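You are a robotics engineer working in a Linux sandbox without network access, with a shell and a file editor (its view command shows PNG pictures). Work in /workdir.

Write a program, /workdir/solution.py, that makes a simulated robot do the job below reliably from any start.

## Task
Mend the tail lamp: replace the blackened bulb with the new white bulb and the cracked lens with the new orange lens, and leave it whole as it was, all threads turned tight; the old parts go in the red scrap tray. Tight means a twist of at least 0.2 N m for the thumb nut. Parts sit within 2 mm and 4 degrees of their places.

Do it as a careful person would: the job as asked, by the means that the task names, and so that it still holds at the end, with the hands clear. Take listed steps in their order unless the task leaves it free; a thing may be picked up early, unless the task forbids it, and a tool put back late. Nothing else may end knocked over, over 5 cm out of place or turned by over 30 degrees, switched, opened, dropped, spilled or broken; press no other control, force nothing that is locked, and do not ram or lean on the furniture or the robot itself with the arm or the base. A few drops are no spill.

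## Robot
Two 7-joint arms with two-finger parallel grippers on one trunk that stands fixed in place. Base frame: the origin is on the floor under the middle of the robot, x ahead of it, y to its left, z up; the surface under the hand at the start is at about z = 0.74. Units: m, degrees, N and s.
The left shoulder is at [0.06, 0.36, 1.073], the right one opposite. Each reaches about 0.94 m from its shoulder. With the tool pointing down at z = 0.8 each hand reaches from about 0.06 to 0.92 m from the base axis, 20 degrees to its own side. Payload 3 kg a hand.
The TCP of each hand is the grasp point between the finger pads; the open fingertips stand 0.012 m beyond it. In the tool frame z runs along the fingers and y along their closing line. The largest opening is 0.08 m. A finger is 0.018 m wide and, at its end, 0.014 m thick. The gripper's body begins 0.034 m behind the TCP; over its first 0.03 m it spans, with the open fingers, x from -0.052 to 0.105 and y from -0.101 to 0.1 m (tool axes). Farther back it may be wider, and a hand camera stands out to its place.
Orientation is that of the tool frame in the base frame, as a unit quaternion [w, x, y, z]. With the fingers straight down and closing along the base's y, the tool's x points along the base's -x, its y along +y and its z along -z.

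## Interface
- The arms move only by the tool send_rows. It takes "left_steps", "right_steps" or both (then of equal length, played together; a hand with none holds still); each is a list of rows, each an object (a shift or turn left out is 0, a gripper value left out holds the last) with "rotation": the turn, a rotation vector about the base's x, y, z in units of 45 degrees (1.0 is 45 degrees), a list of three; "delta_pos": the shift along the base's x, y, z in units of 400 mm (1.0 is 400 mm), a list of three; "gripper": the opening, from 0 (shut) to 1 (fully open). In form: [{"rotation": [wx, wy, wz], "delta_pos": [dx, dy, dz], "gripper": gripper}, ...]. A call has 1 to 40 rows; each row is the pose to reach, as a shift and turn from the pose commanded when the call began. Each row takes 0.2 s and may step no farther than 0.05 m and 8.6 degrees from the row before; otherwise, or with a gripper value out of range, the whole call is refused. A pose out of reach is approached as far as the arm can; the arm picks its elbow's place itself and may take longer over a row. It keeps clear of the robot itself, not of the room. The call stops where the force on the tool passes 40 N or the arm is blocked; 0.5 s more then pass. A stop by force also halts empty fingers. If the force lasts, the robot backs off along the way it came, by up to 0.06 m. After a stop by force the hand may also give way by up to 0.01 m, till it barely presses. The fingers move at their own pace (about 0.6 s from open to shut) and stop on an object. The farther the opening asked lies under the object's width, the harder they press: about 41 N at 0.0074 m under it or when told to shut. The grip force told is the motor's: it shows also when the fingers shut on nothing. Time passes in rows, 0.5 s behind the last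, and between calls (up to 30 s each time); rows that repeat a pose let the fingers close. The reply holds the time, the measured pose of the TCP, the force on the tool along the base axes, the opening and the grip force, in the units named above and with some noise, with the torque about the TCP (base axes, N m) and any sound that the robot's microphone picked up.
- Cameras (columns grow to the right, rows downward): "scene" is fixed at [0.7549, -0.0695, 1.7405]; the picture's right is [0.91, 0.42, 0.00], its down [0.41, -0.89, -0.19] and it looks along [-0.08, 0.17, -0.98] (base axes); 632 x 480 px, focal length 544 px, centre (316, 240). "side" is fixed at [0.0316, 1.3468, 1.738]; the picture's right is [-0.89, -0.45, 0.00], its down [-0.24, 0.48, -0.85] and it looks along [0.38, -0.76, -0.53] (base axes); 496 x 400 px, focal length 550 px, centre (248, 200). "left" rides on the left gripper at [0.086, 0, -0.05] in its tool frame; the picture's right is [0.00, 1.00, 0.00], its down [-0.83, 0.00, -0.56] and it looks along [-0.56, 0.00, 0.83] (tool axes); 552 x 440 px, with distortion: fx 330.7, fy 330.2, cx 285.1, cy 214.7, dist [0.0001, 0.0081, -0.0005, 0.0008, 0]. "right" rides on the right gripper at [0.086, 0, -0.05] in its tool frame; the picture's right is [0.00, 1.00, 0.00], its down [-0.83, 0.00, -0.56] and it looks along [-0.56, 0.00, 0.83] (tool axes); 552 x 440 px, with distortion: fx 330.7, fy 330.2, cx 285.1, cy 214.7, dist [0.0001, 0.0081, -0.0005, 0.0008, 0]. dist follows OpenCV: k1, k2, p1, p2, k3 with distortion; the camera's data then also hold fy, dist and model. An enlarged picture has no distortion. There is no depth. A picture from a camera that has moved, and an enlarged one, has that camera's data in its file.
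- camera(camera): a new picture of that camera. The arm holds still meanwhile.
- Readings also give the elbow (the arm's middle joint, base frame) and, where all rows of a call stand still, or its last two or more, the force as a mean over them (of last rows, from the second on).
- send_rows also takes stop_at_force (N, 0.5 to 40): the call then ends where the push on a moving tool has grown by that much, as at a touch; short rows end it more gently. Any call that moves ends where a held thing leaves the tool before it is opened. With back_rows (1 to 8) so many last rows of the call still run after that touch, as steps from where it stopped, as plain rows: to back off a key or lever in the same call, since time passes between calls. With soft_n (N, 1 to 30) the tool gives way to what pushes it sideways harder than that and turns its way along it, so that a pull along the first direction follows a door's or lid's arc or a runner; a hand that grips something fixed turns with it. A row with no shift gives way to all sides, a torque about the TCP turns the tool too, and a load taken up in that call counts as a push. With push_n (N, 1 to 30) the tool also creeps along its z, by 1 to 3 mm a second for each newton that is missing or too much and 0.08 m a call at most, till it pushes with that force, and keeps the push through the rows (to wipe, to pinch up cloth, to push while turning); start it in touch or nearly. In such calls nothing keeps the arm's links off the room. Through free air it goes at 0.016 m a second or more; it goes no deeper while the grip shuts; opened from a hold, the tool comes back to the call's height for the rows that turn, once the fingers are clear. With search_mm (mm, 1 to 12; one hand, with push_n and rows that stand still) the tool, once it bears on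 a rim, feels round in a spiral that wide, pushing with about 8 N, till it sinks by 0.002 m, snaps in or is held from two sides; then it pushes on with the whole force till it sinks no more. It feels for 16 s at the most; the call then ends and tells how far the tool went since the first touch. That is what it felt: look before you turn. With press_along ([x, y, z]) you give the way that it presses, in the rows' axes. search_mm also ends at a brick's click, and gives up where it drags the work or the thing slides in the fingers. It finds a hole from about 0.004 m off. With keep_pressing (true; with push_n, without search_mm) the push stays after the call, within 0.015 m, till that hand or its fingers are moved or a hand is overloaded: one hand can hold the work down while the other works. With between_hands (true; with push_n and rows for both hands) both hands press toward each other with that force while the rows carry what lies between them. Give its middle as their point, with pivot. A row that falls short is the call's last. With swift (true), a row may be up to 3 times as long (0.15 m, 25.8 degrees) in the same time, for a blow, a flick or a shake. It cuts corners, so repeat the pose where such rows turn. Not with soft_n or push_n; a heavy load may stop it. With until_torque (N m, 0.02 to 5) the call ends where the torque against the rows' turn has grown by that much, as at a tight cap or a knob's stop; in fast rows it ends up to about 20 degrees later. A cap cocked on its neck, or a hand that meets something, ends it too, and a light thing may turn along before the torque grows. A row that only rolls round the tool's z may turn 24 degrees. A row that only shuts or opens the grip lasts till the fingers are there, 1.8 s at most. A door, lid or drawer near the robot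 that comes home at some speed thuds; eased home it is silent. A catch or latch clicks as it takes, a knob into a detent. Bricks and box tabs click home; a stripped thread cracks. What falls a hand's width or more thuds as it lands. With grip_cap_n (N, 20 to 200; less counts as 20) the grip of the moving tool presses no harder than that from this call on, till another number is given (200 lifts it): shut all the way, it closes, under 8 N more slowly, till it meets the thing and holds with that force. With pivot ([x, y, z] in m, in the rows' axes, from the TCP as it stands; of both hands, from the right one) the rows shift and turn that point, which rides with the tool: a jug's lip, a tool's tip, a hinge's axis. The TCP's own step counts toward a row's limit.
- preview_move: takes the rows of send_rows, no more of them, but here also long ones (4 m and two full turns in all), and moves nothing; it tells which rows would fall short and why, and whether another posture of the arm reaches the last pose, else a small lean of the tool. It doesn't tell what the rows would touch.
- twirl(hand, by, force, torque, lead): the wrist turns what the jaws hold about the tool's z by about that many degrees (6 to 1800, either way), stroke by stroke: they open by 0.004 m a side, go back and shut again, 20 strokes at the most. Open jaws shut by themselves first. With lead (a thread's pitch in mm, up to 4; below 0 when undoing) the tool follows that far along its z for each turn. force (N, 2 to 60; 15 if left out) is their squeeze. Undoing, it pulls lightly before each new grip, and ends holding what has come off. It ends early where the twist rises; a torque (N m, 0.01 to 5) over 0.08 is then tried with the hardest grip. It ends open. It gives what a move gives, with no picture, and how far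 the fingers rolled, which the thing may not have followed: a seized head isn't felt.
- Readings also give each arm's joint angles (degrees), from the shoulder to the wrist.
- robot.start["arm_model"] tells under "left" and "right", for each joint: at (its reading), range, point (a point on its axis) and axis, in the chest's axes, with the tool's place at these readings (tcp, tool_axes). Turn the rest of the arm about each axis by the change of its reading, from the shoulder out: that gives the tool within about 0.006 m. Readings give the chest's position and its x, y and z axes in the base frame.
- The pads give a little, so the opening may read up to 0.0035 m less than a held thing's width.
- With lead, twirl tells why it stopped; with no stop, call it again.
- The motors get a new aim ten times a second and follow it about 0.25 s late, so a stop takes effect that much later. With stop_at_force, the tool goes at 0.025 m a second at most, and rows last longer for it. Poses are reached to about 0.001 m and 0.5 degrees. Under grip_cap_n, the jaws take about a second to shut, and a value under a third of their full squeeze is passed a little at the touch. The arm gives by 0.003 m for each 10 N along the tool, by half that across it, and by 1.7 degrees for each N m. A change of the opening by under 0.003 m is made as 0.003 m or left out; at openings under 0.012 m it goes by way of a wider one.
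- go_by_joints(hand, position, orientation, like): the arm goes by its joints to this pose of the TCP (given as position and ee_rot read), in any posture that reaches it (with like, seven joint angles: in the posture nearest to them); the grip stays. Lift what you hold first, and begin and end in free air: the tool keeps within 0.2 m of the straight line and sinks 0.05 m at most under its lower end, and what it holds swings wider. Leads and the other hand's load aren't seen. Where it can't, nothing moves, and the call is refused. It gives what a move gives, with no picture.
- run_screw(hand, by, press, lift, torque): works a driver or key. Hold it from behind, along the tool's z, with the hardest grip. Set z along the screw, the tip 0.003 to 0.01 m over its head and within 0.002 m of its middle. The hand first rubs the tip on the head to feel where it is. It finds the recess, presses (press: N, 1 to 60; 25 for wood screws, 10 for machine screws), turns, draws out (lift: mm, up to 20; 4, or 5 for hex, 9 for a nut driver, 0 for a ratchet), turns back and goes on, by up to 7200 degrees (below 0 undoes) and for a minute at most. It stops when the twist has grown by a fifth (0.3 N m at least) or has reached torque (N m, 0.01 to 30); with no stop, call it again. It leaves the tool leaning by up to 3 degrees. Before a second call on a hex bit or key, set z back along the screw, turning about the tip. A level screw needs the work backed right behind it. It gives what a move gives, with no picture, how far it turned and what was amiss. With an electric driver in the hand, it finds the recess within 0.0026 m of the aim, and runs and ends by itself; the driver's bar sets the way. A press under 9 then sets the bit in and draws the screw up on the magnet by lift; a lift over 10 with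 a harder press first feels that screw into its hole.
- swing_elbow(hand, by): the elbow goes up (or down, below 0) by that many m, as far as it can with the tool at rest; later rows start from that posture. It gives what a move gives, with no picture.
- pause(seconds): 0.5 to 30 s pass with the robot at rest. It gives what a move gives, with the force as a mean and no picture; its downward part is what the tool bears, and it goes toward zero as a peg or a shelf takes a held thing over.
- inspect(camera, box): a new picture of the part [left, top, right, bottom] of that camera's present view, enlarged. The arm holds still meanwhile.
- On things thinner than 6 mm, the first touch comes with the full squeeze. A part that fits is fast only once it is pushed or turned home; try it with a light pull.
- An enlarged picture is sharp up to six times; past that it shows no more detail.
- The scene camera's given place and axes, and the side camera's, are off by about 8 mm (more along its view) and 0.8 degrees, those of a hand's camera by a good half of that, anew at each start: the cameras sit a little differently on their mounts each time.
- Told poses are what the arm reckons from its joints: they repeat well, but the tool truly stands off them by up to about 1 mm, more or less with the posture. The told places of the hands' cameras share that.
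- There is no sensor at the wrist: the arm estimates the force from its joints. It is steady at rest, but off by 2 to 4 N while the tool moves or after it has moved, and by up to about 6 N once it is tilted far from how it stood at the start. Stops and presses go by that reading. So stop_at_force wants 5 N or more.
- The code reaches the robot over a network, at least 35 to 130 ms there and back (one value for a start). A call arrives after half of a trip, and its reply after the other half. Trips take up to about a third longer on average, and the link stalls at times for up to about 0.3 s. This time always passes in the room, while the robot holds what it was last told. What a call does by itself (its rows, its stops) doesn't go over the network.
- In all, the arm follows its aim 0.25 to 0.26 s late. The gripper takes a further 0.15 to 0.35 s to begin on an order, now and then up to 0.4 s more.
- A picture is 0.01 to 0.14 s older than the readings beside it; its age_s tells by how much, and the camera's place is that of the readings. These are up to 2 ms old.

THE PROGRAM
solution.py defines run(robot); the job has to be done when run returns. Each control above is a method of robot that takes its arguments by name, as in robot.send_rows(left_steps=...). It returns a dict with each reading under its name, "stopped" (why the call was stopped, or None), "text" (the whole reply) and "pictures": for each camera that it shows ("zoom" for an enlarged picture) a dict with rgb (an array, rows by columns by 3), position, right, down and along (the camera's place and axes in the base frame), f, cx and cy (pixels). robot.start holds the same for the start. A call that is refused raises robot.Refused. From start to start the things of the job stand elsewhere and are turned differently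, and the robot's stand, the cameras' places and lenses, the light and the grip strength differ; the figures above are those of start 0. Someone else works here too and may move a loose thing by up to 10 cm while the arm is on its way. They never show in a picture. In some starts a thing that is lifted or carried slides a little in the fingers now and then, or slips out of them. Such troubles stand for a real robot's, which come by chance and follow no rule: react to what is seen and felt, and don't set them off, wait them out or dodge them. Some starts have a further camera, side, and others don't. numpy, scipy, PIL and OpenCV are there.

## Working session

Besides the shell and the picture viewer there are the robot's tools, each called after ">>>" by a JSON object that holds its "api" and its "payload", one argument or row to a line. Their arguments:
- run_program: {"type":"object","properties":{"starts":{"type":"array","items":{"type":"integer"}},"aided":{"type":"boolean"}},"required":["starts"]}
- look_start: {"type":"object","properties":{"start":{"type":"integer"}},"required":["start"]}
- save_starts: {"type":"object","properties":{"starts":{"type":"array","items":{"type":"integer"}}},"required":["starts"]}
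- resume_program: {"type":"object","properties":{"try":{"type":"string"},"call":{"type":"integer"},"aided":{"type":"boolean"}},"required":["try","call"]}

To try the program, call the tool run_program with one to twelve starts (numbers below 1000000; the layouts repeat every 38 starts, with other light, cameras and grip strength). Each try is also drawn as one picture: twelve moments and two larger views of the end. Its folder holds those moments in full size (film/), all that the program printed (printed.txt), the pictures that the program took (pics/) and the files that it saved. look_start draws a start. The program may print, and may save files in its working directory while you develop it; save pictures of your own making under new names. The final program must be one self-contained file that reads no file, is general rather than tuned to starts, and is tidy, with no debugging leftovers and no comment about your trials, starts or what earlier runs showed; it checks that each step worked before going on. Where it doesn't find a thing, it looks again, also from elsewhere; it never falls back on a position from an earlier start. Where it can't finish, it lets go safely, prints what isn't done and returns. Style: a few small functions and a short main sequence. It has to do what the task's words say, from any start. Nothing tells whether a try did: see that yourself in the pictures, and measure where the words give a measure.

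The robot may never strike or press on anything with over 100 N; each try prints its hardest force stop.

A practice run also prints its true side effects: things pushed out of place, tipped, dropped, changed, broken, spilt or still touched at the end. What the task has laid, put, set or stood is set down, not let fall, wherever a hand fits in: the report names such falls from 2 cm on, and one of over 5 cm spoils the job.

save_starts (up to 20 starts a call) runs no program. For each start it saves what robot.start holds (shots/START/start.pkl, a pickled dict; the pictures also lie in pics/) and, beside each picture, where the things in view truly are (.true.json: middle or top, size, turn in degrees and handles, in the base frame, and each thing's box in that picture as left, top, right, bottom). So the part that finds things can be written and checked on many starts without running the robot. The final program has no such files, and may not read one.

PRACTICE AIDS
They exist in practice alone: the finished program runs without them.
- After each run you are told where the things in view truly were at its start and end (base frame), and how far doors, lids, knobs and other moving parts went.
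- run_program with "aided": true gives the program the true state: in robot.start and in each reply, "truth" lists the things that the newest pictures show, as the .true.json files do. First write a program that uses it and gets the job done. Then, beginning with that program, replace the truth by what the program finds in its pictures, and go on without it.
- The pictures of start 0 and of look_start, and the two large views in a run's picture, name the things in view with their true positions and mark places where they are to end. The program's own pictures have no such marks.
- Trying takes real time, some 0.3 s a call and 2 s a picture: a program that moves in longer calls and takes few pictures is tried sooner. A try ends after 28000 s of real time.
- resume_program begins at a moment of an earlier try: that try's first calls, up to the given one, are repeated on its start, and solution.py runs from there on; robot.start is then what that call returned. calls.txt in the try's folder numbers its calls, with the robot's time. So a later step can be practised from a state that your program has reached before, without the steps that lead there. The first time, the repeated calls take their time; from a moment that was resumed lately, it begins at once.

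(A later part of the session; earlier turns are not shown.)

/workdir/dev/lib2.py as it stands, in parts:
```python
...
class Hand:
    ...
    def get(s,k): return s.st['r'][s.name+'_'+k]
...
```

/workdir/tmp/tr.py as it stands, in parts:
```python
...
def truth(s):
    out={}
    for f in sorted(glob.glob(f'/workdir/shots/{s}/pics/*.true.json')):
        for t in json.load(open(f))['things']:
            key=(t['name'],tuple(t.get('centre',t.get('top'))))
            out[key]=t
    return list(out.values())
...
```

```bash
cd /workdir && for f in tmp/ds.py tmp/off.py tmp/geo.py tmp/ba.py tmp/tr.py tmp/mont.py dev/lib2.py dev/e14.py dev/e13.py; do echo "=== $f"; cat $f; done; nproc; free -g
```

```text
=== tmp/ds.py
import json,glob,numpy as np,cv2,os
from scipy.spatial.transform import Rotation as Rot
STARTS=(2,3,8,13,15,17,18,20,23,27,31,36)
def pic(f):
    j=json.load(open(f[:-4]+'.json')); p={k:(np.array(v) if isinstance(v,list) else v) for k,v in j.items()}
    p['rgb']=cv2.imread(f)[:,:,::-1].copy(); p['file']=f; return p
def load(s,run='017'):
    d=f'/workdir/runs/{run}_start{s}'; log=json.load(open(d+'/log.json'))
    g=sorted(x for x in glob.glob(d+'/pics/*.png') if '/000_' not in x)
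    assert len(g)==len(log)
    T={}
    for f,l in zip(g,log):
        l['pic']=pic(f)
        for t in l['truth']:
            if 'centre' in t: T[t['name']+(str(t['centre']) if 'nut' in t['name'] else '')]=t
    return log,T
=== tmp/off.py
import sys; sys.path.insert(0,'/workdir/tmp')
from ds import *
np.set_printoptions(precision=4,suppress=True,linewidth=200)
class FH:
    def __init__(s): s.gain=None; s.mount=np.zeros(6)
def views(M,s,run='017',mounts=None):
    log,T=load(s,run); H={'left':FH(),'right':FH()}
    for l in log:
        h=H[l['hand']]
        if mounts: h.mount=np.array(mounts[l['hand']])
        h.rot=Rot.from_quat(l['quat']); h.pos=np.array(l['pos']); h.opening=l['w']
        l['view']=M.View(h,l['pic'])
    return log,T,H
def mod(*files):
    import types; m=types.ModuleType('m'); sys.modules['m']=m
    exec(compile('\n'.join(open('/workdir/dev/'+f).read() for f in files),'m','exec'),m.__dict__); return m
def sheet(ims,cols,w=None,out='/workdir/tmp/m.png'):
    h0,w0=ims[0].shape[:2]; w=w or w0
    o=[cv2.resize(np.uint8(np.clip(i,0,255)),(w,int(h0*w/w0)),interpolation=cv2.INTER_AREA)[:,:,::-1] for i in ims]
    while len(o)%cols: o.append(o[0]*0)
    cv2.imwrite(out,np.vstack([np.hstack(o[i:i+cols]) for i in range(0,len(o),cols)]))
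=== tmp/geo.py
from off import *
M=mod('p1.py','p2.py')
G=dict(fl=0.25,fw=0.068,fc=0.010,bl=0.24,bw=0.057,bc=0.010,nr=0.013,nx=0.106,lx=0.0625,r0=0.022,r1=0.022,r2=0.020,r3=0.016,r4=0.010,z1=0.024,z2=0.032,z3=0.037,z4=0.04,zf=0.028,zb=0.038,zn=0.053)
def lensp(G,z0,zlow): return [(G['r0'],zlow)]+[(G['r%d'%i],z0+G['z%d'%i]) for i in (1,2,3,4)]
def solids(G):
    return [(M.slab(G['fl'],G['fw'],G['fc'],G['zf']),0),(M.slab(G['bl'],G['bw'],G['bc'],G['zb']),1)]+[(M.lathe(lensp(G,0.022,G['zb']),k*G['lx']),2) for k in (-1,0,1)]+[(M.lathe([(G['nr'],G['zb']),(G['nr'],G['zn'])],k*G['nx']),2) for k in (-1,1)]
def draw(v,rgb,S,pose,mount,sc=2,crop=True):
    K=np.vstack([np.c_[np.diag(v.focal),v.centre],[0,0,1]])
    im=cv2.undistort(rgb['rgb'],K,rgb['dist']); im=cv2.resize(im,None,fx=sc,fy=sc,interpolation=cv2.INTER_CUBIC)
    P,n=M.outline(v,S,pose,mount); q=(v.pixels(M.placed(P,pose),mount)+0.5)*sc-0.5
    for a in q: cv2.circle(im,(int(a[0]*16),int(a[1]*16)),10,(0,255,0),-1,cv2.LINE_AA,4)
    return im
if __name__=='__main__':
    ims=[]; import time
    for s in STARTS:
        log,T,H=views(M,s); t=T['tail lamp body']
        for h in ('left','right'):
            ls=[l for l in log if l['tag']=='calib' and l['hand']==h]; V=[l['view'] for l in ls]
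            pose=M.pose_at(M.at(t['centre'],0.74),t['yaw']); t0=time.time()
            p,m,q=M.fit(V,solids(G)[2:],pose,[.005,.005,0,3,0,0],[.004]*3+[.5]*3,reaches=(20,16,12,8,5,3))
            p,m,q=M.fit(V,solids(G),p,[.005,.005,0,3,0,0],[.004]*3+[.5]*3) if H[h].__setattr__('mount',m) is None else 0
            print(s,h,(p-pose)[:2]*1000,round(p[3]-pose[3],2),m[:3]*1000,m[3:].round(2),round(q,2),round(time.time()-t0,1))
            if s==3 and h=='left': ims=[draw(l['view'],l['pic'],solids(G),p,m) for l in ls]
    sheet(ims,2,900)
=== tmp/ba.py
from geo import *
import scipy.sparse as sp
G.update(lx=0.062,nb=0.043,fl=0.246,fw=0.066,bc=0.012,fc=0.012,nr=0.0128)
def solids(G):
    return [(M.slab(G['fl'],G['fw'],G['fc'],G['zf']),0),(M.slab(G['bl'],G['bw'],G['bc'],G['zb']),1)]+[(M.lathe(lensp(G,0.022,G['zb']),k*G['lx']),2) for k in (-1,0,1)]+[(M.lathe([(G['nr'],G['nb']),(G['nr'],G['zn'])],k*G['nx']),2) for k in (-1,1)]
def sdist(hull,q):
    sides=np.roll(hull,-1,0)-hull; L=np.linalg.norm(sides,axis=1,keepdims=True); ok=L[:,0]>1e-3
    o=(sides[:,::-1]*[1,-1]/(L+1e-9))[ok]; return (q@o.T-(hull[ok]*o).sum(1)).max(1)
def hull(v,P,pose,m):
    px=v.pixels(M.placed(P,pose),m); return px[cv2.convexHull(np.float32(px),returnPoints=False)[:,0]]
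def assoc(v,S,pose,m,reach=3):
    P,n=M.outline(v,S,pose,m); sp_=v.pixels(M.placed(P,pose),m); q,c=M.edges(v,sp_,n,reach)
    d=np.array([abs(sdist(hull(v,s[0],pose,m),sp_)) for s in S]); k=d.argmin(0)
    return [(q[k==i],c[k==i]) for i in range(len(S))]
def resid(v,S,A,pose,m): return np.concatenate([sdist(hull(v,s[0],pose,m),a[0]) for s,a in zip(S,A)])
def ba(sets,G,solids,free,slack,its=8,prior=0.001):
    G0=dict(G)
    for it in range(its):
        Hs=np.eye(len(free))*(1e-4/prior)**2*1.0; gs=np.array([(G[k]-G0[k])/1e-4 for k in free])*(1e-4/prior)**2; back=[]; allr=[]
        S=solids(G); Sg=[solids({**G,k:G[k]+1e-4}) for k in free]
        for e in sets:
            V,st=e['V'],e['st']; sl=np.array(e.get('slack',slack)); B=np.diag(sl)[sl>0]
            A=[assoc(v,S,st[:6],st[6:]) for v in V]
            f=lambda S,st: np.concatenate([resid(v,S,a,st[:6],st[6:]) for v,a in zip(V,A)])
            r=f(S,st); w=np.concatenate([x[1] for a in A for x in a])/(1+(r/0.8)**2)*0.2
            Jl=np.array([f(S,st+0.01*b)-r for b in B]).T/0.01; Jg=np.array([f(s,st)-r for s in Sg]).T
            U=np.linalg.inv(Jl.T*w@Jl+np.eye(len(B))*0.3); W=Jg.T*w@Jl; gl=Jl.T*w@r
            Hs+=Jg.T*w@Jg-W@U@W.T; gs+=Jg.T*w@r-W@U@gl; back.append((e,U,W,gl,B)); allr.append(r)
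        d=-np.linalg.solve(Hs,gs)
        for k,x in zip(free,d): G[k]+=x*1e-4
        for e,U,W,gl,B in back: e['st']=e['st']-U@(gl+W.T@d)@B
        r=np.concatenate(allr); print(it,round(np.median(abs(r)),3),round(np.mean(abs(r)<1),3),{k:round(G[k]*1000,2) for k in free} if it in(its//2,its-1) else '')
if __name__=='__main__':
    sets=[]
    for s in STARTS:
        log,T,H=views(M,s); t=T['tail lamp body']
        for h in ('left','right'):
            ls=[l for l in log if l['tag']=='calib' and l['hand']==h]; V=[l['view'] for l in ls]
            pose=M.pose_at(M.at(t['centre'],0.74),t['yaw'])
            p,m,q=M.fit(V,solids(G)[2:],pose,[.005,.005,0,3,0,0],[.004]*3+[.5]*3,reaches=(20,16,12,8,5,3)); H[h].mount=m
            p,m,q=M.fit(V,solids(G),p,[.005,.005,0,3,0,0],[.004]*3+[.5]*3,reaches=(4,3,2,2))
            ls=[l for l in ls if len(M.outline(l['view'],solids(G),p,m)[0])>30]; V=[l['view'] for l in ls]
            if len(V)==4: sets.append(dict(V=V,ls=ls,st=np.r_[p,m],s=s,h=h,pose=pose))
    ba(sets,G,solids,'fl fw fc bl bw bc nr nb zn zb r0 r1 r2 r3 r4 z4'.split(),[.005,.005,0,3,.2,.2]+[.004]*3+[.5]*3,its=10)
    for e in sets: print(e['s'],e['h'],((e['st'][:2]-e['pose'][:2])*1000).round(1),(e['st'][3:6]-e['pose'][3:]).round(2),(e['st'][6:9]*1000).round(1),e['st'][9:].round(2))
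    e=sets[8]; sheet([draw(l['view'],l['pic'],solids(G),e['st'][:6],e['st'][6:])[:640] for l in e['ls']],2,900)
=== tmp/tr.py
import json,glob,pickle,numpy as np
def truth(s):
    out={}
    for f in sorted(glob.glob(f'/workdir/shots/{s}/pics/*.true.json')):
        for t in json.load(open(f))['things']:
            key=(t['name'],tuple(t.get('centre',t.get('top'))))
            out[key]=t
    return list(out.values())
def start(s): return pickle.load(open(f'/workdir/shots/{s}/start.pkl','rb'))
=== tmp/mont.py
import sys,cv2,numpy as np,glob
def mont(files,out,cols=3,w=None):
    ims=[cv2.imread(f) for f in files]
    h0,w0=ims[0].shape[:2]
    w=w or w0; h=int(h0*w/w0)
    o=[]
    for f,im in zip(files,ims):
        im=cv2.resize(im,(w,h),interpolation=cv2.INTER_AREA)
        cv2.putText(im,f.split('/')[-1][:-4],(3,14),0,0.5,(0,255,255),1)
        o.append(im)
    while len(o)%cols: o.append(o[0]*0)
    cv2.imwrite(out,np.vstack([np.hstack(o[i:i+cols]) for i in range(0,len(o),cols)]))
if __name__=='__main__':
    mont(sys.argv[3:],'/workdir/tmp/m.png',int(sys.argv[1]),int(sys.argv[2]))
=== dev/lib2.py
import numpy as np, cv2
from scipy.spatial.transform import Rotation as Rot
np.set_printoptions(precision=4,suppress=True,linewidth=200)
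Z=np.array([0,0,1.])
def unit(a): return np.array([np.cos(np.radians(a)),np.sin(np.radians(a)),0.])
def wrap(a): return (a+180)%360-180
def attitude(yaw,tilt=(0,0,0)):
    return Rot.from_rotvec(tilt,degrees=True)*Rot.from_euler('yz',[180,yaw],degrees=True)
def lean(toward,by): return -by*unit(toward+90)
class Hand:
    def __init__(s,robot,name,state):
        s.robot,s.name,s.st=robot,name,state; s.side=1 if name=='left' else -1
    def get(s,k): return s.st['r'][s.name+'_'+k]
    @property
    def pos(s): return np.array(s.get('position'))
    @property
    def rot(s):
        q=s.get('ee_rot'); return Rot.from_quat([*q[1:],q[0]])
    @property
    def tilt(s):
        z=s.rot.apply(Z); a=np.cross(-Z,z); n=np.linalg.norm(a)
        return a/max(n,1e-9)*np.degrees(np.arctan2(n,-z[2]))
    def unwind(s,yaw,p):
        mid=np.degrees(np.arctan2(p[1]-0.36*s.side,p[0]-0.06))-45*s.side
        return mid+wrap(yaw-mid)
    @property
    def yaw(s):
        x=(Rot.from_rotvec(-s.tilt,degrees=True)*s.rot).apply([-1,0,0])
        return s.unwind(np.degrees(np.arctan2(x[1],x[0])),s.pos)
    def take(s,r,tag=''):
        if s.name+'_position' in r: s.st['r']=r
        extra=[l[:130] for l in r['text'].split('\n') if not l.startswith(('left_','right_','chest','time','left joints','right joints','stops so far'))]
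        if tag or extra: print(tag,s.name[0],s.st['r']['time'],s.pos,round(s.yaw,1),np.round(s.tilt[:2],1),'F',s.get('force'),'w',s.get('gripper_width'),s.get('grip_force'),extra or '')
        return r
    def rows(s,rows,tag='',**kw):
        out=[]
        for d,w,g in rows:
            o={'delta_pos':[float(v)/0.4 for v in d],'rotation':[float(v)/45 for v in w]}
            if g is not None: o['gripper']=float(np.clip(g/0.08,0,1))
            out.append(o)
        return s.take(s.robot.send_rows(**{s.name+'_steps':out},**kw),tag)
    def go(s,p,yaw=None,tilt=(0,0,0),g=None,step=0.04,tag='',**kw):
        p=np.array(p,float); y0,t0,p0=s.yaw,s.tilt,s.pos
        yaw=y0 if yaw is None else s.unwind(yaw,p); tilt=np.array(tilt,float)
        n=int(max(np.linalg.norm(p-p0)/step,np.hypot(yaw-y0,np.linalg.norm(tilt-t0))/8))+1
        way=[(p0+(p-p0)*k/n,attitude(y0+(yaw-y0)*k/n,t0+(tilt-t0)*k/n)) for k in range(1,n+1)]
        pc,rc=p0,s.rot
        for i in range(0,n,20):
            r=s.rows([(q-pc,(R*rc.inv()).as_rotvec(degrees=True),g) for q,R in way[i:i+20]],tag,**kw)
            if r['stopped']: break
            pc,rc=way[i:i+20][-1]
        return r
    def shift(s,d,g=None,step=0.04,hold=0,tag='',**kw):
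        d=np.array(d,float); n=min(int(np.linalg.norm(d)/step)+1,40-hold)
        return s.rows([(d*k/n,(0,0,0),g) for k in list(range(1,n+1))+[n]*hold],tag,**kw)
    def grip(s,g,n=1,tag='',**kw): return s.rows([((0,0,0),(0,0,0),g)]*n,tag,**kw)
    def look(s):
        r=s.robot.camera(camera=s.name)
        if r.get('truth'): s.st['truth']=r['truth']
        return r['pictures'][s.name]
def setup(robot):
    st={'r':robot.start,'truth':robot.start.get('truth')}
    if 'left_position' not in robot.start: st['r']=robot.pause(seconds=0.5)
    return Hand(robot,'left',st),Hand(robot,'right',st),st
def things(st,name): return [t for t in st['truth'] if t['name']==name]
def near(st,name,p): return np.array(min((t['centre'] for t in things(st,name) if 'centre' in t),key=lambda c:np.linalg.norm(np.array(c)[:2]-np.array(p)[:2])))
def show(st,*names):
    print('    ',' | '.join('%s %s y%d t%d'%(t['name'],t['centre'],t['yaw'],t['tilt']) for t in st['truth'] if 'centre' in t and any(n in t['name'] for n in names)))
def at(p,z): return np.array([p[0],p[1],z])
=== dev/e14.py
import json
def run(robot):
    L,R,st=setup(robot); T={}; log=[]
    def look(H,tag):
        p=H.look()
        for t in st['truth']:
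            if 'centre' in t: T[t['name']+(str(t['centre']) if 'nut' in t['name'] else '')]=t
        log.append(dict(tag=tag,hand=H.name,pos=H.pos.tolist(),quat=H.rot.as_quat().tolist(),w=H.get('gripper_width'),truth=st['truth']))
        json.dump(log,open('log.json','w'))
    def within(H,p,r=0.74):
        sh=np.array([0.06,0.36*H.side,p[2]]); d=np.array(p)-sh; n=np.linalg.norm(d); q=sh+d*min(1,r/n); q[0]=min(q[0],0.74); return q
    R.go([0.58,-0.35,1.12],0,lean(180,20)); L.go([0.58,0.45,1.12],0,lean(180,20)); look(L,'survey'); look(R,'survey')
    R.go([0.62,-0.08,1.12],0,lean(180,10)); look(R,'survey'); R.go([0.45,-0.42,1.05],0)
    L.go([0.68,0.33,1.12],0,lean(180,10)); look(L,'survey'); L.go([0.56,0.12,1.12],0,lean(180,22)); look(L,'survey')
    C=np.array(T['tail lamp body']['centre']); ly=T['tail lamp body']['yaw']
    for H in (L,R):
        p=within(H,at(C,0.92)); b=np.degrees(np.arctan2(p[1]-0.36*H.side,p[0]-0.06))
        H.go(at(p,1.0))
        for a in (90,0,-90,-180):
            H.go(p,b+a*H.side); look(H,'calib')
        if H is L:
            for n,t in list(T.items()):
                if any(k in n for k in ('nut','white bulb','orange lens')):
                    q=within(L,at(t['centre'],0.87)); L.go(q,ly if 'nut' in n else 0); look(L,n)
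        else:
            t=T['red scrap tray']; R.go(within(R,at(t['centre'],0.9)),0); look(R,'tray')
        H.go([0.45,0.42*H.side,1.05],0)
=== dev/e13.py
C=np.array([0.571,0.027,0]); U=unit(-99.3)
def lens(L,st,name,p,dest,yaw):
    L.go(at(L.pos,0.86)); L.go(at(p,0.86),yaw,g=0.064); L.look(); p=near(st,name,p); L.go(at(p,0.80),yaw); L.go(at(p,0.765),yaw,stop_at_force=8); L.grip(0,grip_cap_n=25,tag='lens'); L.go(at(p,0.84),yaw)
    L.go(at(dest,0.84),-99.3); L.go(at(dest,0.825),-99.3); L.look(); show(st,name); L.go(at(dest,0.80),-99.3,step=0.01,stop_at_force=8); L.go(at(dest,0.782),-99.3,step=0.002,stop_at_force=6,tag='seat'); L.grip(0.062); L.shift((0,0,0.06)); L.look(); show(st,name)
def run(robot):
    L,R,st=setup(robot)
    lens(L,st,'red lens',[0.729,0.023],C,-99)
    S=C-0.0625*U
    L.go(at(S,0.84),-99.3,g=0.036); L.go(at(S,0.783),-99.3,step=0.02); L.grip(0,grip_cap_n=30,tag='bulb')
    t=lean(80.7,18); H=C+0.004*U
    R.go(at(H+0.06*U,0.87),80.7,t,g=0,tag='R near'); R.go(at(H,0.825),80.7,t,step=0.02,tag='R over'); R.shift((0,0,-0.02),step=0.002,stop_at_force=5,tag='touch')
    R.shift(-0.007*Z-0.001*U,hold=3,tag='press'); print(R.get('mean force')); robot.camera(camera='side'); R.look()
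    for k in range(6):
        r=L.shift((0,0,0.002),hold=1,tag='pull'); print(R.get('force'))
        if r.get('heard'): break
    L.look(); show(st,'white bulb','lamp body')
    R.shift(0.06*Z+0.03*U); R.go([0.6,-0.3,0.95],0)
    L.shift((0,0,-0.02),step=0.002,stop_at_force=5,tag='rest')
    for k in range(6):
        r=L.shift((0,0,-0.002),hold=1,tag='push')
        if r.get('heard'): break
    L.shift((0,0,0.004)); L.grip(0.036); L.shift((0,0,0.06)); L.look(); show(st,'white bulb','lamp body')
    lens(L,st,'orange lens',[0.706,0.149],S,-99)
    p=np.array([0.471,0.034,0]); L.go(at(p,0.85),-100,g=0.076); L.look(); show(st,'bezel'); p=near(st,'chrome bezel',p); L.go(at(p,0.78),-100); L.go(at(p,0.7538),-100,step=0.01,stop_at_force=8,tag='at bezel'); L.grip(0,grip_cap_n=200,tag='bezel'); L.go(at(p,0.83),-100); L.look()
    L.go(at(C,0.83),-99.3); L.go(at(C,0.82),-99.3); L.look(); show(st,'bezel','lamp body'); L.go(at(C,0.775),-99.3,step=0.002,stop_at_force=6,tag='bezel seat'); L.look(); show(st,'bezel','lamp body'); L.grip(0.075); L.shift((0,0,0.07)); L.look(); show(st,'bezel','lamp body')
    for p,s,off in (([0.5,0.181],-1,0),([0.469,-0.101],1,0.0015)):
        yaw=-99.3
        L.go(at(p,0.85),yaw,g=0.04); L.look(); p=near(st,'thumb nut',p); L.go(at(p,0.78),yaw); L.go(at(p,0.7545),yaw,step=0.01,stop_at_force=8); L.grip(0,grip_cap_n=25,tag='nut'); L.go(at(p,0.84),yaw)
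        D=C+s*0.106*U+off*U
        L.go(at(D,0.84),yaw); L.go(at(D,0.82),yaw); L.go(at(D,0.812),yaw,tag='over'); L.look(); show(st,'nut')
        L.shift((0,0,-0.02),step=0.002,stop_at_force=5,tag='on stud'); L.look(); show(st,'nut')
        if L.pos[2]>0.802:
            r=L.grip(None,n=3,push_n=8,search_mm=3,tag='search'); print(r['text'][-400:]); L.look(); show(st,'nut')
        L.grip(0.034); L.shift((0,0,0.05)); L.look(); show(st,'nut','lamp body')
2
               total        used        free      shared  buff/cache   available
Mem:               3           0           3           0           0           3
Swap:              0           0           0
```

View /workdir/start0/pics/000_scene.png

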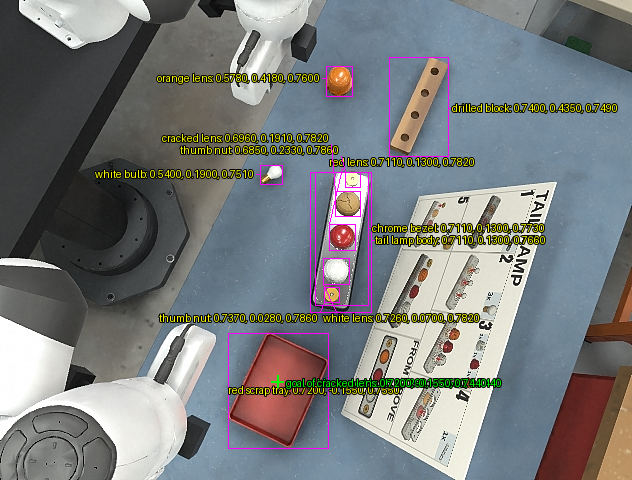

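View /workdir/tmp/m0.png

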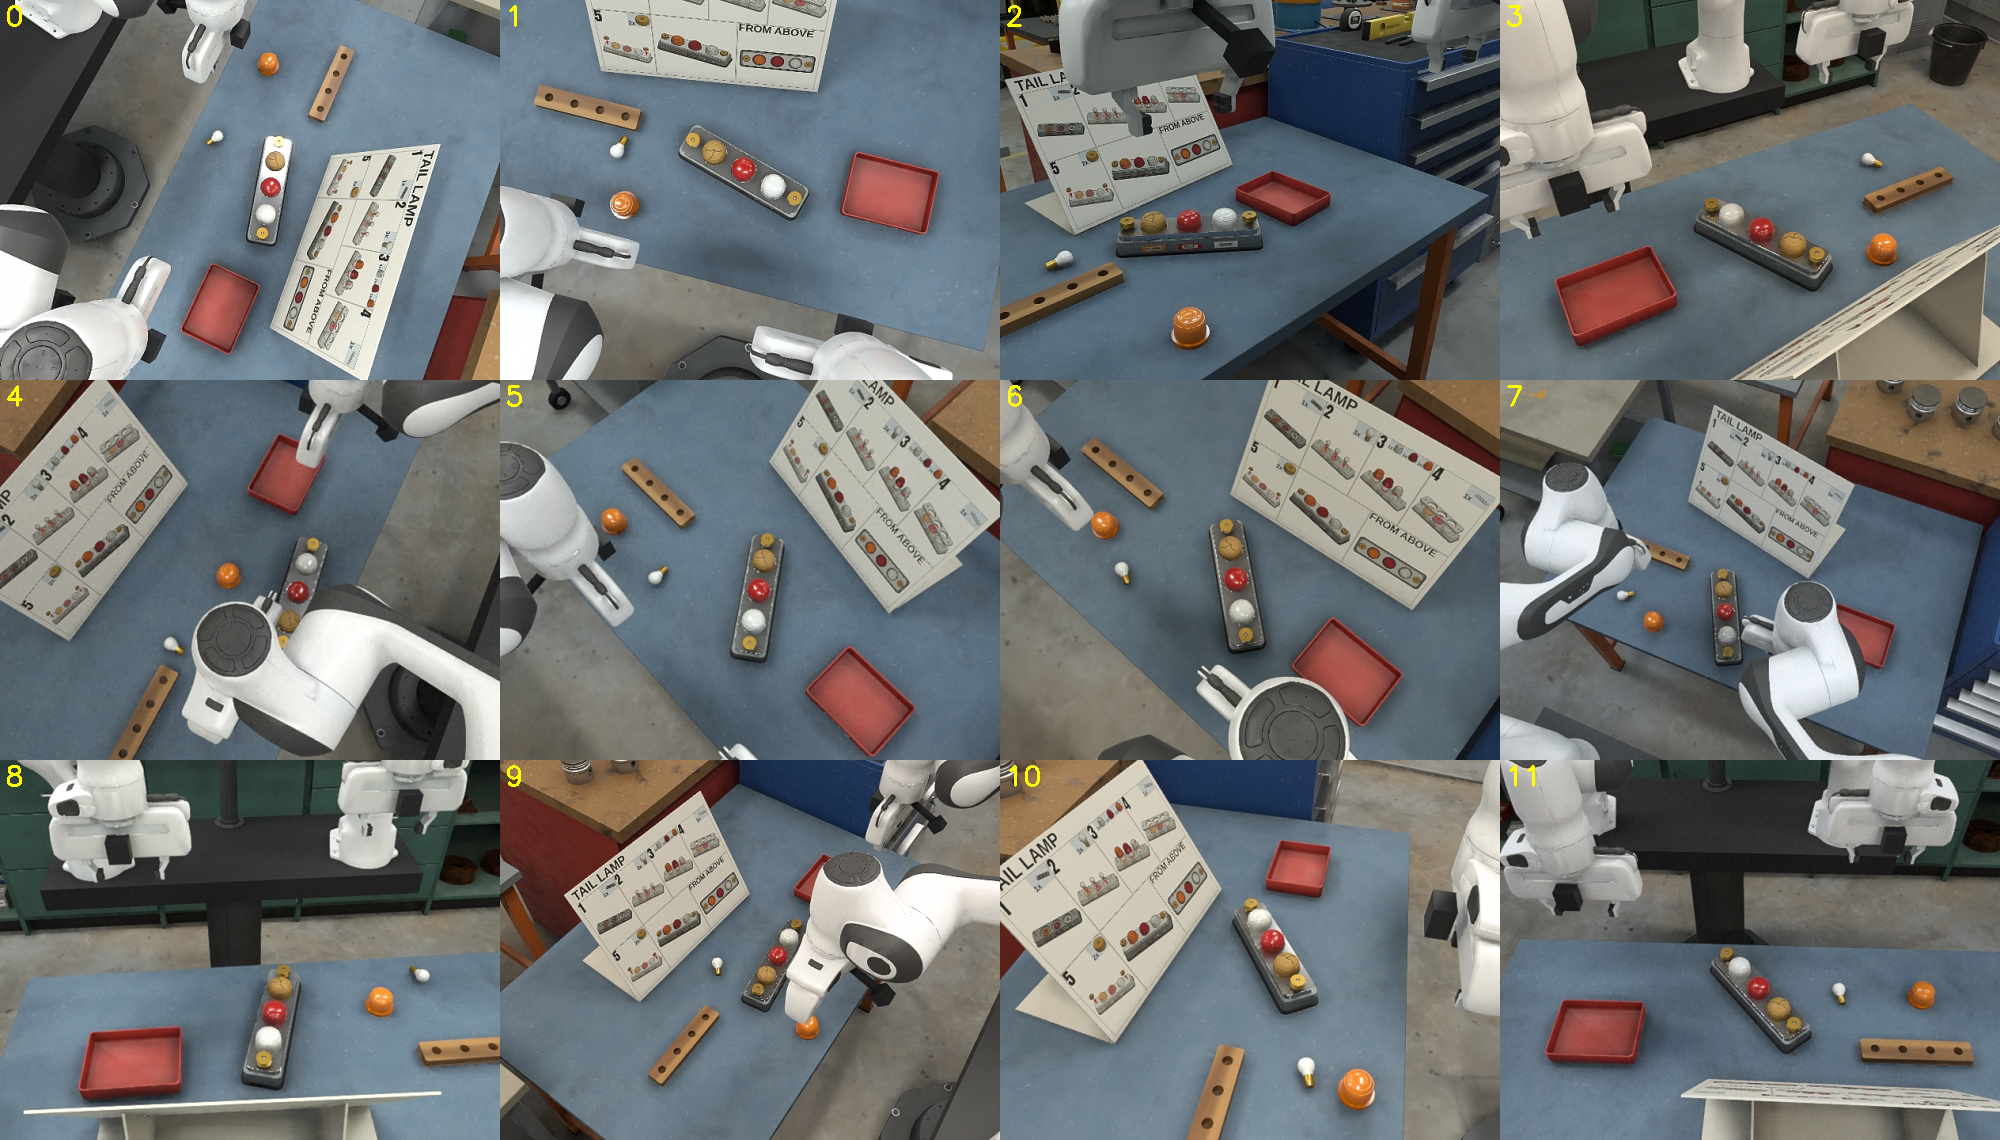

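```bash
cd /workdir && cat > tmp/lay.py <<'E'
import sys; sys.path.insert(0,'/workdir/tmp')
from tr import *
import numpy as np
print(json.dumps(truth(0)[:20])[:1800])
for s in range(38):
    T={t['name']:t for t in truth(s) if 'centre' in t}
    def f(n):
        t=T.get(n)
        if not t: return ' '*22
        c=t['centre']; return '(%.2f %5.2f %4d r%.2f)'%(c[0],c[1],t['yaw'],np.hypot(c[0]-.06,c[1]-.36))
    print('%2d'%s,'lamp',f('tail lamp body'),'bulb',f('white bulb'),'lens',f('orange lens'),'blk',f('drilled block'),'tray',f('red scrap tray'))
E
python3 tmp/lay.py
```

```text
[{"name": "tail lamp body", "centre": [0.711, 0.13, 0.766], "size": [0.256, 0.072, 0.052], "yaw": -76.0, "tilt": 0, "foot_top_z": [0.74, 0.792], "box": [207, 203, 249, 261]}, {"name": "orange lens", "centre": [0.578, 0.418, 0.76], "size": [0.052, 0.052, 0.04], "yaw": 21.0, "tilt": 0, "foot_top_z": [0.74, 0.78], "box": [211, 291, 231, 312]}, {"name": "red lens", "centre": [0.711, 0.13, 0.782], "size": [0.052, 0.052, 0.04], "yaw": -76.0, "tilt": 0, "foot_top_z": [0.762, 0.802], "box": [222, 217, 236, 230]}, {"name": "white lens", "centre": [0.726, 0.07, 0.782], "size": [0.052, 0.052, 0.04], "yaw": -76.0, "tilt": 0, "foot_top_z": [0.762, 0.802], "box": [227, 206, 241, 218]}, {"name": "chrome bezel", "centre": [0.711, 0.13, 0.773], "size": [0.24, 0.057, 0.01], "yaw": -76.0, "tilt": 0, "foot_top_z": [0.768, 0.778], "box": [210, 204, 246, 252]}, {"name": "white bulb", "centre": [0.54, 0.19, 0.751], "size": [0.026, 0.026, 0.044], "yaw": -178.0, "tilt": 80, "foot_top_z": [0.732, 0.77], "box": [264, 255, 278, 264]}, {"name": "thumb nut", "centre": [0.685, 0.233, 0.786], "size": [0.026, 0.026, 0.015], "yaw": -76.0, "tilt": 0, "foot_top_z": [0.778, 0.793], "box": [215, 239, 224, 247]}, {"name": "thumb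 nut", "centre": [0.737, 0.028, 0.786], "size": [0.026, 0.026, 0.015], "yaw": -76.0, "tilt": 0, "foot_top_z": [0.778, 0.793], "box": [233, 201, 241, 208]}, {"name": "cracked lens", "centre": [0.696, 0.191, 0.782], "size": [0.052, 0.052, 0.04], "yaw": -76.0, "tilt": 0, "foot_top_z": [0.762, 0.802], "box": [216, 228, 231, 241]}, {"name": "red scrap tray inside", "top": [0.72, -0.155, 0.744], "size": [0.148, 0.108], "yaw": -90.0}, {"name": "red scrap tray", "centre": [0.72, -0.155, 0.755], "size": [0.16, 0.12, 0.03], "yaw": -90.0, "tilt": 0, "foot_top_z": [0.74, 0.77], "box": [254, 176, 
 0 lamp (0.71  0.13  -76 r0.69) bulb (0.54  0.19 -178 r0.51) lens (0.58  0.42   21 r0.52) blk (0.74  0.43  -90 r0.68) tray (0.72 -0.15  -90 r0.84)
 1 lamp (0.64  0.12 -106 r0.63) bulb (0.63  0.36  -73 r0.57) lens (0.53  0.32   11 r0.47) blk (0.69  0.43  -90 r0.63) tray (0.67 -0.15  -90 r0.80)
 2 lamp (0.79  0.09 -126 r0.78) bulb (0.88  0.29   28 r0.82) lens (0.60  0.23  -26 r0.56) blk (0.79  0.34  -90 r0.73) tray (0.79 -0.14    5 r0.89)
 3 lamp (0.63  0.15 -152 r0.61) bulb (0.53  0.48  -25 r0.49) lens (0.74  0.33    5 r0.68) blk (0.64  0.48  -90 r0.59) tray (0.62 -0.10  -90 r0.73)
 4 lamp (0.53  0.09  -81 r0.54) bulb (0.70  0.29  113 r0.65) lens (0.68  0.11 -179 r0.66) blk (0.69  0.43  -90 r0.63) tray (0.67 -0.15  -90 r0.80)
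 5 lamp (0.73  0.12 -144 r0.71) bulb (0.62  0.29  -52 r0.56) lens (0.63  0.44   79 r0.57) blk (0.74  0.43  -90 r0.68) tray (0.72 -0.15  -90 r0.84)
 6 lamp (0.76  0.05 -129 r0.77) bulb (0.64  0.23 -173 r0.59) lens (0.69  0.33 -125 r0.63) blk (0.79  0.39  -90 r0.73) tray (0.77 -0.20  -90 r0.91)
 7 lamp (0.54  0.18 -153 r0.51) bulb (0.49  0.45 -111 r0.44) lens (0.46  0.34  -86 r0.40) blk (0.64  0.43  -90 r0.58) tray (0.62 -0.15  -90 r0.76)
 8 lamp (0.66  0.04  -16 r0.68) bulb (0.54  0.35  145 r0.48) lens (0.62  0.25   64 r0.57) blk (0.74  0.39  -90 r0.68) tray (0.72 -0.20  -90 r0.87)
 9 lamp (0.64  0.14  -83 r0.62) bulb (0.75  0.23   73 r0.70) lens (0.49  0.25 -142 r0.45) blk (0.69  0.43  -90 r0.63) tray (0.67 -0.15  -90 r0.80)
10 lamp (0.77  0.02  -55 r0.79) bulb (0.67  0.25   52 r0.62) lens (0.60  0.26  151 r0.55) blk (0.79  0.34  -90 r0.73) tray (0.77 -0.26  -90 r0.94)
11 lamp (0.63  0.14 -141 r0.61) bulb (0.61  0.31  -48 r0.56) lens (0.61  0.47    0 r0.56) blk (0.74  0.43  -90 r0.68) tray (0.72 -0.15  -90 r0.84)
12 lamp (0.77  0.12 -106 r0.74) bulb (0.57  0.15 -133 r0.55) lens (0.61  0.24  151 r0.56) blk (0.74  0.39  -90 r0.68) tray (0.72 -0.20  -90 r0.87)
13 lamp (0.81  0.10 -102 r0.80) bulb (0.79  0.28  -99 r0.73) lens (0.71  0.30   -3 r0.65) blk (0.84  0.43  -90 r0.78) tray (0.82 -0.15  -90 r0.92)
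14 lamp (0.70  0.01 -118 r0.73) bulb (0.54  0.14 -131 r0.53) lens (0.66  0.22 -112 r0.61) blk (0.74  0.34  -90 r0.68) tray (0.72 -0.26  -90 r0.90)
15 lamp (0.71  0.06  -26 r0.72) bulb (0.93  0.31  107 r0.87) lens (0.73  0.20   34 r0.69) blk                        tray (0.77 -0.15  -90 r0.88)
16 lamp (0.74  0.05  -66 r0.75) bulb (0.54  0.41  -82 r0.48) lens (0.60  0.27  162 r0.55) blk                        tray (0.72 -0.20  -90 r0.87)
17 lamp (0.58  0.02  -85 r0.62) bulb (0.57  0.19  174 r0.54) lens (0.83  0.39  -29 r0.77) blk (0.74  0.43  -90 r0.68) tray (0.76  0.13 -134 r0.74)
18 lamp (0.71  0.23 -152 r0.66) bulb (0.66  0.50  -69 r0.62) lens (0.94  0.36  135 r0.89) blk (0.79  0.48  -90 r0.74) tray (0.77 -0.10  -90 r0.85)
19 lamp (0.71  0.01  -65 r0.74) bulb (0.59  0.33    7 r0.53) lens (0.55  0.04 -142 r0.58) blk (0.69  0.34  -90 r0.63) tray (0.67 -0.26  -90 r0.87)
20 lamp (0.72  0.08   -4 r0.72) bulb (0.64  0.27   99 r0.59) lens (0.78  0.25 -168 r0.73) blk (0.79  0.43  -90 r0.73) tray (0.77 -0.15  -90 r0.88)
21 lamp (0.75  0.00 -136 r0.78) bulb (0.75  0.15 -125 r0.72) lens (0.61  0.20  108 r0.57) blk (0.74  0.34  -90 r0.68) tray (0.72 -0.26  -90 r0.90)
22 lamp (0.70  0.14 -114 r0.68) bulb (0.84  0.28  -24 r0.79) lens (0.69  0.48 -156 r0.64) blk (0.79  0.43  -90 r0.73) tray (0.77 -0.15  -90 r0.88)
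23 lamp (0.78  0.13  -63 r0.76) bulb (0.63  0.24   20 r0.58) lens (0.64  0.10  -70 r0.64) blk (0.79  0.48  -90 r0.74) tray (0.77 -0.10  -90 r0.85)
24 lamp (0.74 -0.06  -89 r0.80) bulb (0.74  0.16  -11 r0.71) lens (0.65  0.22  116 r0.61) blk (0.79  0.28  -90 r0.73) tray (0.77 -0.30  -90 r0.97)
25 lamp (0.64  0.07  -99 r0.65) bulb (0.69  0.26  102 r0.64) lens (0.60  0.34   42 r0.55) blk (0.74  0.43  -90 r0.68) tray (0.72 -0.15  -90 r0.84)
26 lamp (0.68 -0.07 -109 r0.75) bulb (0.50  0.05   67 r0.54) lens (0.60  0.29  -90 r0.54) blk (0.69  0.28  -90 r0.63) tray (0.67 -0.30  -90 r0.90)
27 lamp (0.74  0.03 -111 r0.75) bulb (0.70  0.27   24 r0.65) lens (0.87  0.21  154 r0.83) blk                        tray (0.82 -0.20  -90 r0.95)
28 lamp (0.57 -0.01  -80 r0.63) bulb (0.54  0.27    2 r0.49) lens (0.46  0.35   19 r0.40) blk (0.64  0.34  -90 r0.58) tray (0.62 -0.26  -90 r0.83)
29 lamp (0.62  0.22 -104 r0.57) bulb (0.74  0.33  158 r0.68) lens (0.81  0.24  105 r0.76) blk (0.74  0.48  -90 r0.69) tray (0.72 -0.10  -90 r0.81)
30 lamp (0.78  0.12  -55 r0.75) bulb (0.70  0.32   52 r0.64) lens (0.62  0.22  158 r0.57) blk (0.79  0.43  -90 r0.73) tray (0.77 -0.15  -90 r0.88)
31 lamp (0.76  0.10 -111 r0.75) bulb (0.92  0.18   -9 r0.88) lens (0.60  0.35   45 r0.55) blk (0.79  0.43  -90 r0.73) tray (0.77 -0.15  -90 r0.88)
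32 lamp (0.60  0.05  -77 r0.63) bulb (0.78  0.26    3 r0.73) lens (0.54  0.25   13 r0.49) blk (0.69  0.39  -90 r0.63) tray (0.67 -0.20  -90 r0.83)
33 lamp (0.74  0.13 -105 r0.71) bulb (0.60  0.34 -138 r0.55) lens (0.60  0.50  123 r0.56) blk (0.74  0.48  -90 r0.69) tray (0.72 -0.10  -90 r0.81)
34 lamp (0.57  0.17  -23 r0.55) bulb (0.54  0.35 -135 r0.48) lens (0.48  0.41  125 r0.42) blk (0.60  0.41  -91 r0.54) tray (0.62 -0.15  -90 r0.76)
35 lamp (0.57  0.03 -100 r0.61) bulb (0.55  0.26  110 r0.50) lens (0.71  0.15  154 r0.68) blk (0.69  0.34  -90 r0.63) tray (0.67 -0.26  -90 r0.87)
36 lamp (0.55  0.30  -94 r0.49) bulb (0.64  0.21  141 r0.59) lens (0.67  0.06  -29 r0.68) blk                        tray (0.63 -0.12  -75 r0.75)
37 lamp (0.67  0.04  -76 r0.69) bulb (0.71  0.42   71 r0.66) lens (0.65  0.30  168 r0.59) blk (0.84  0.34  -90 r0.78) tray                       
```

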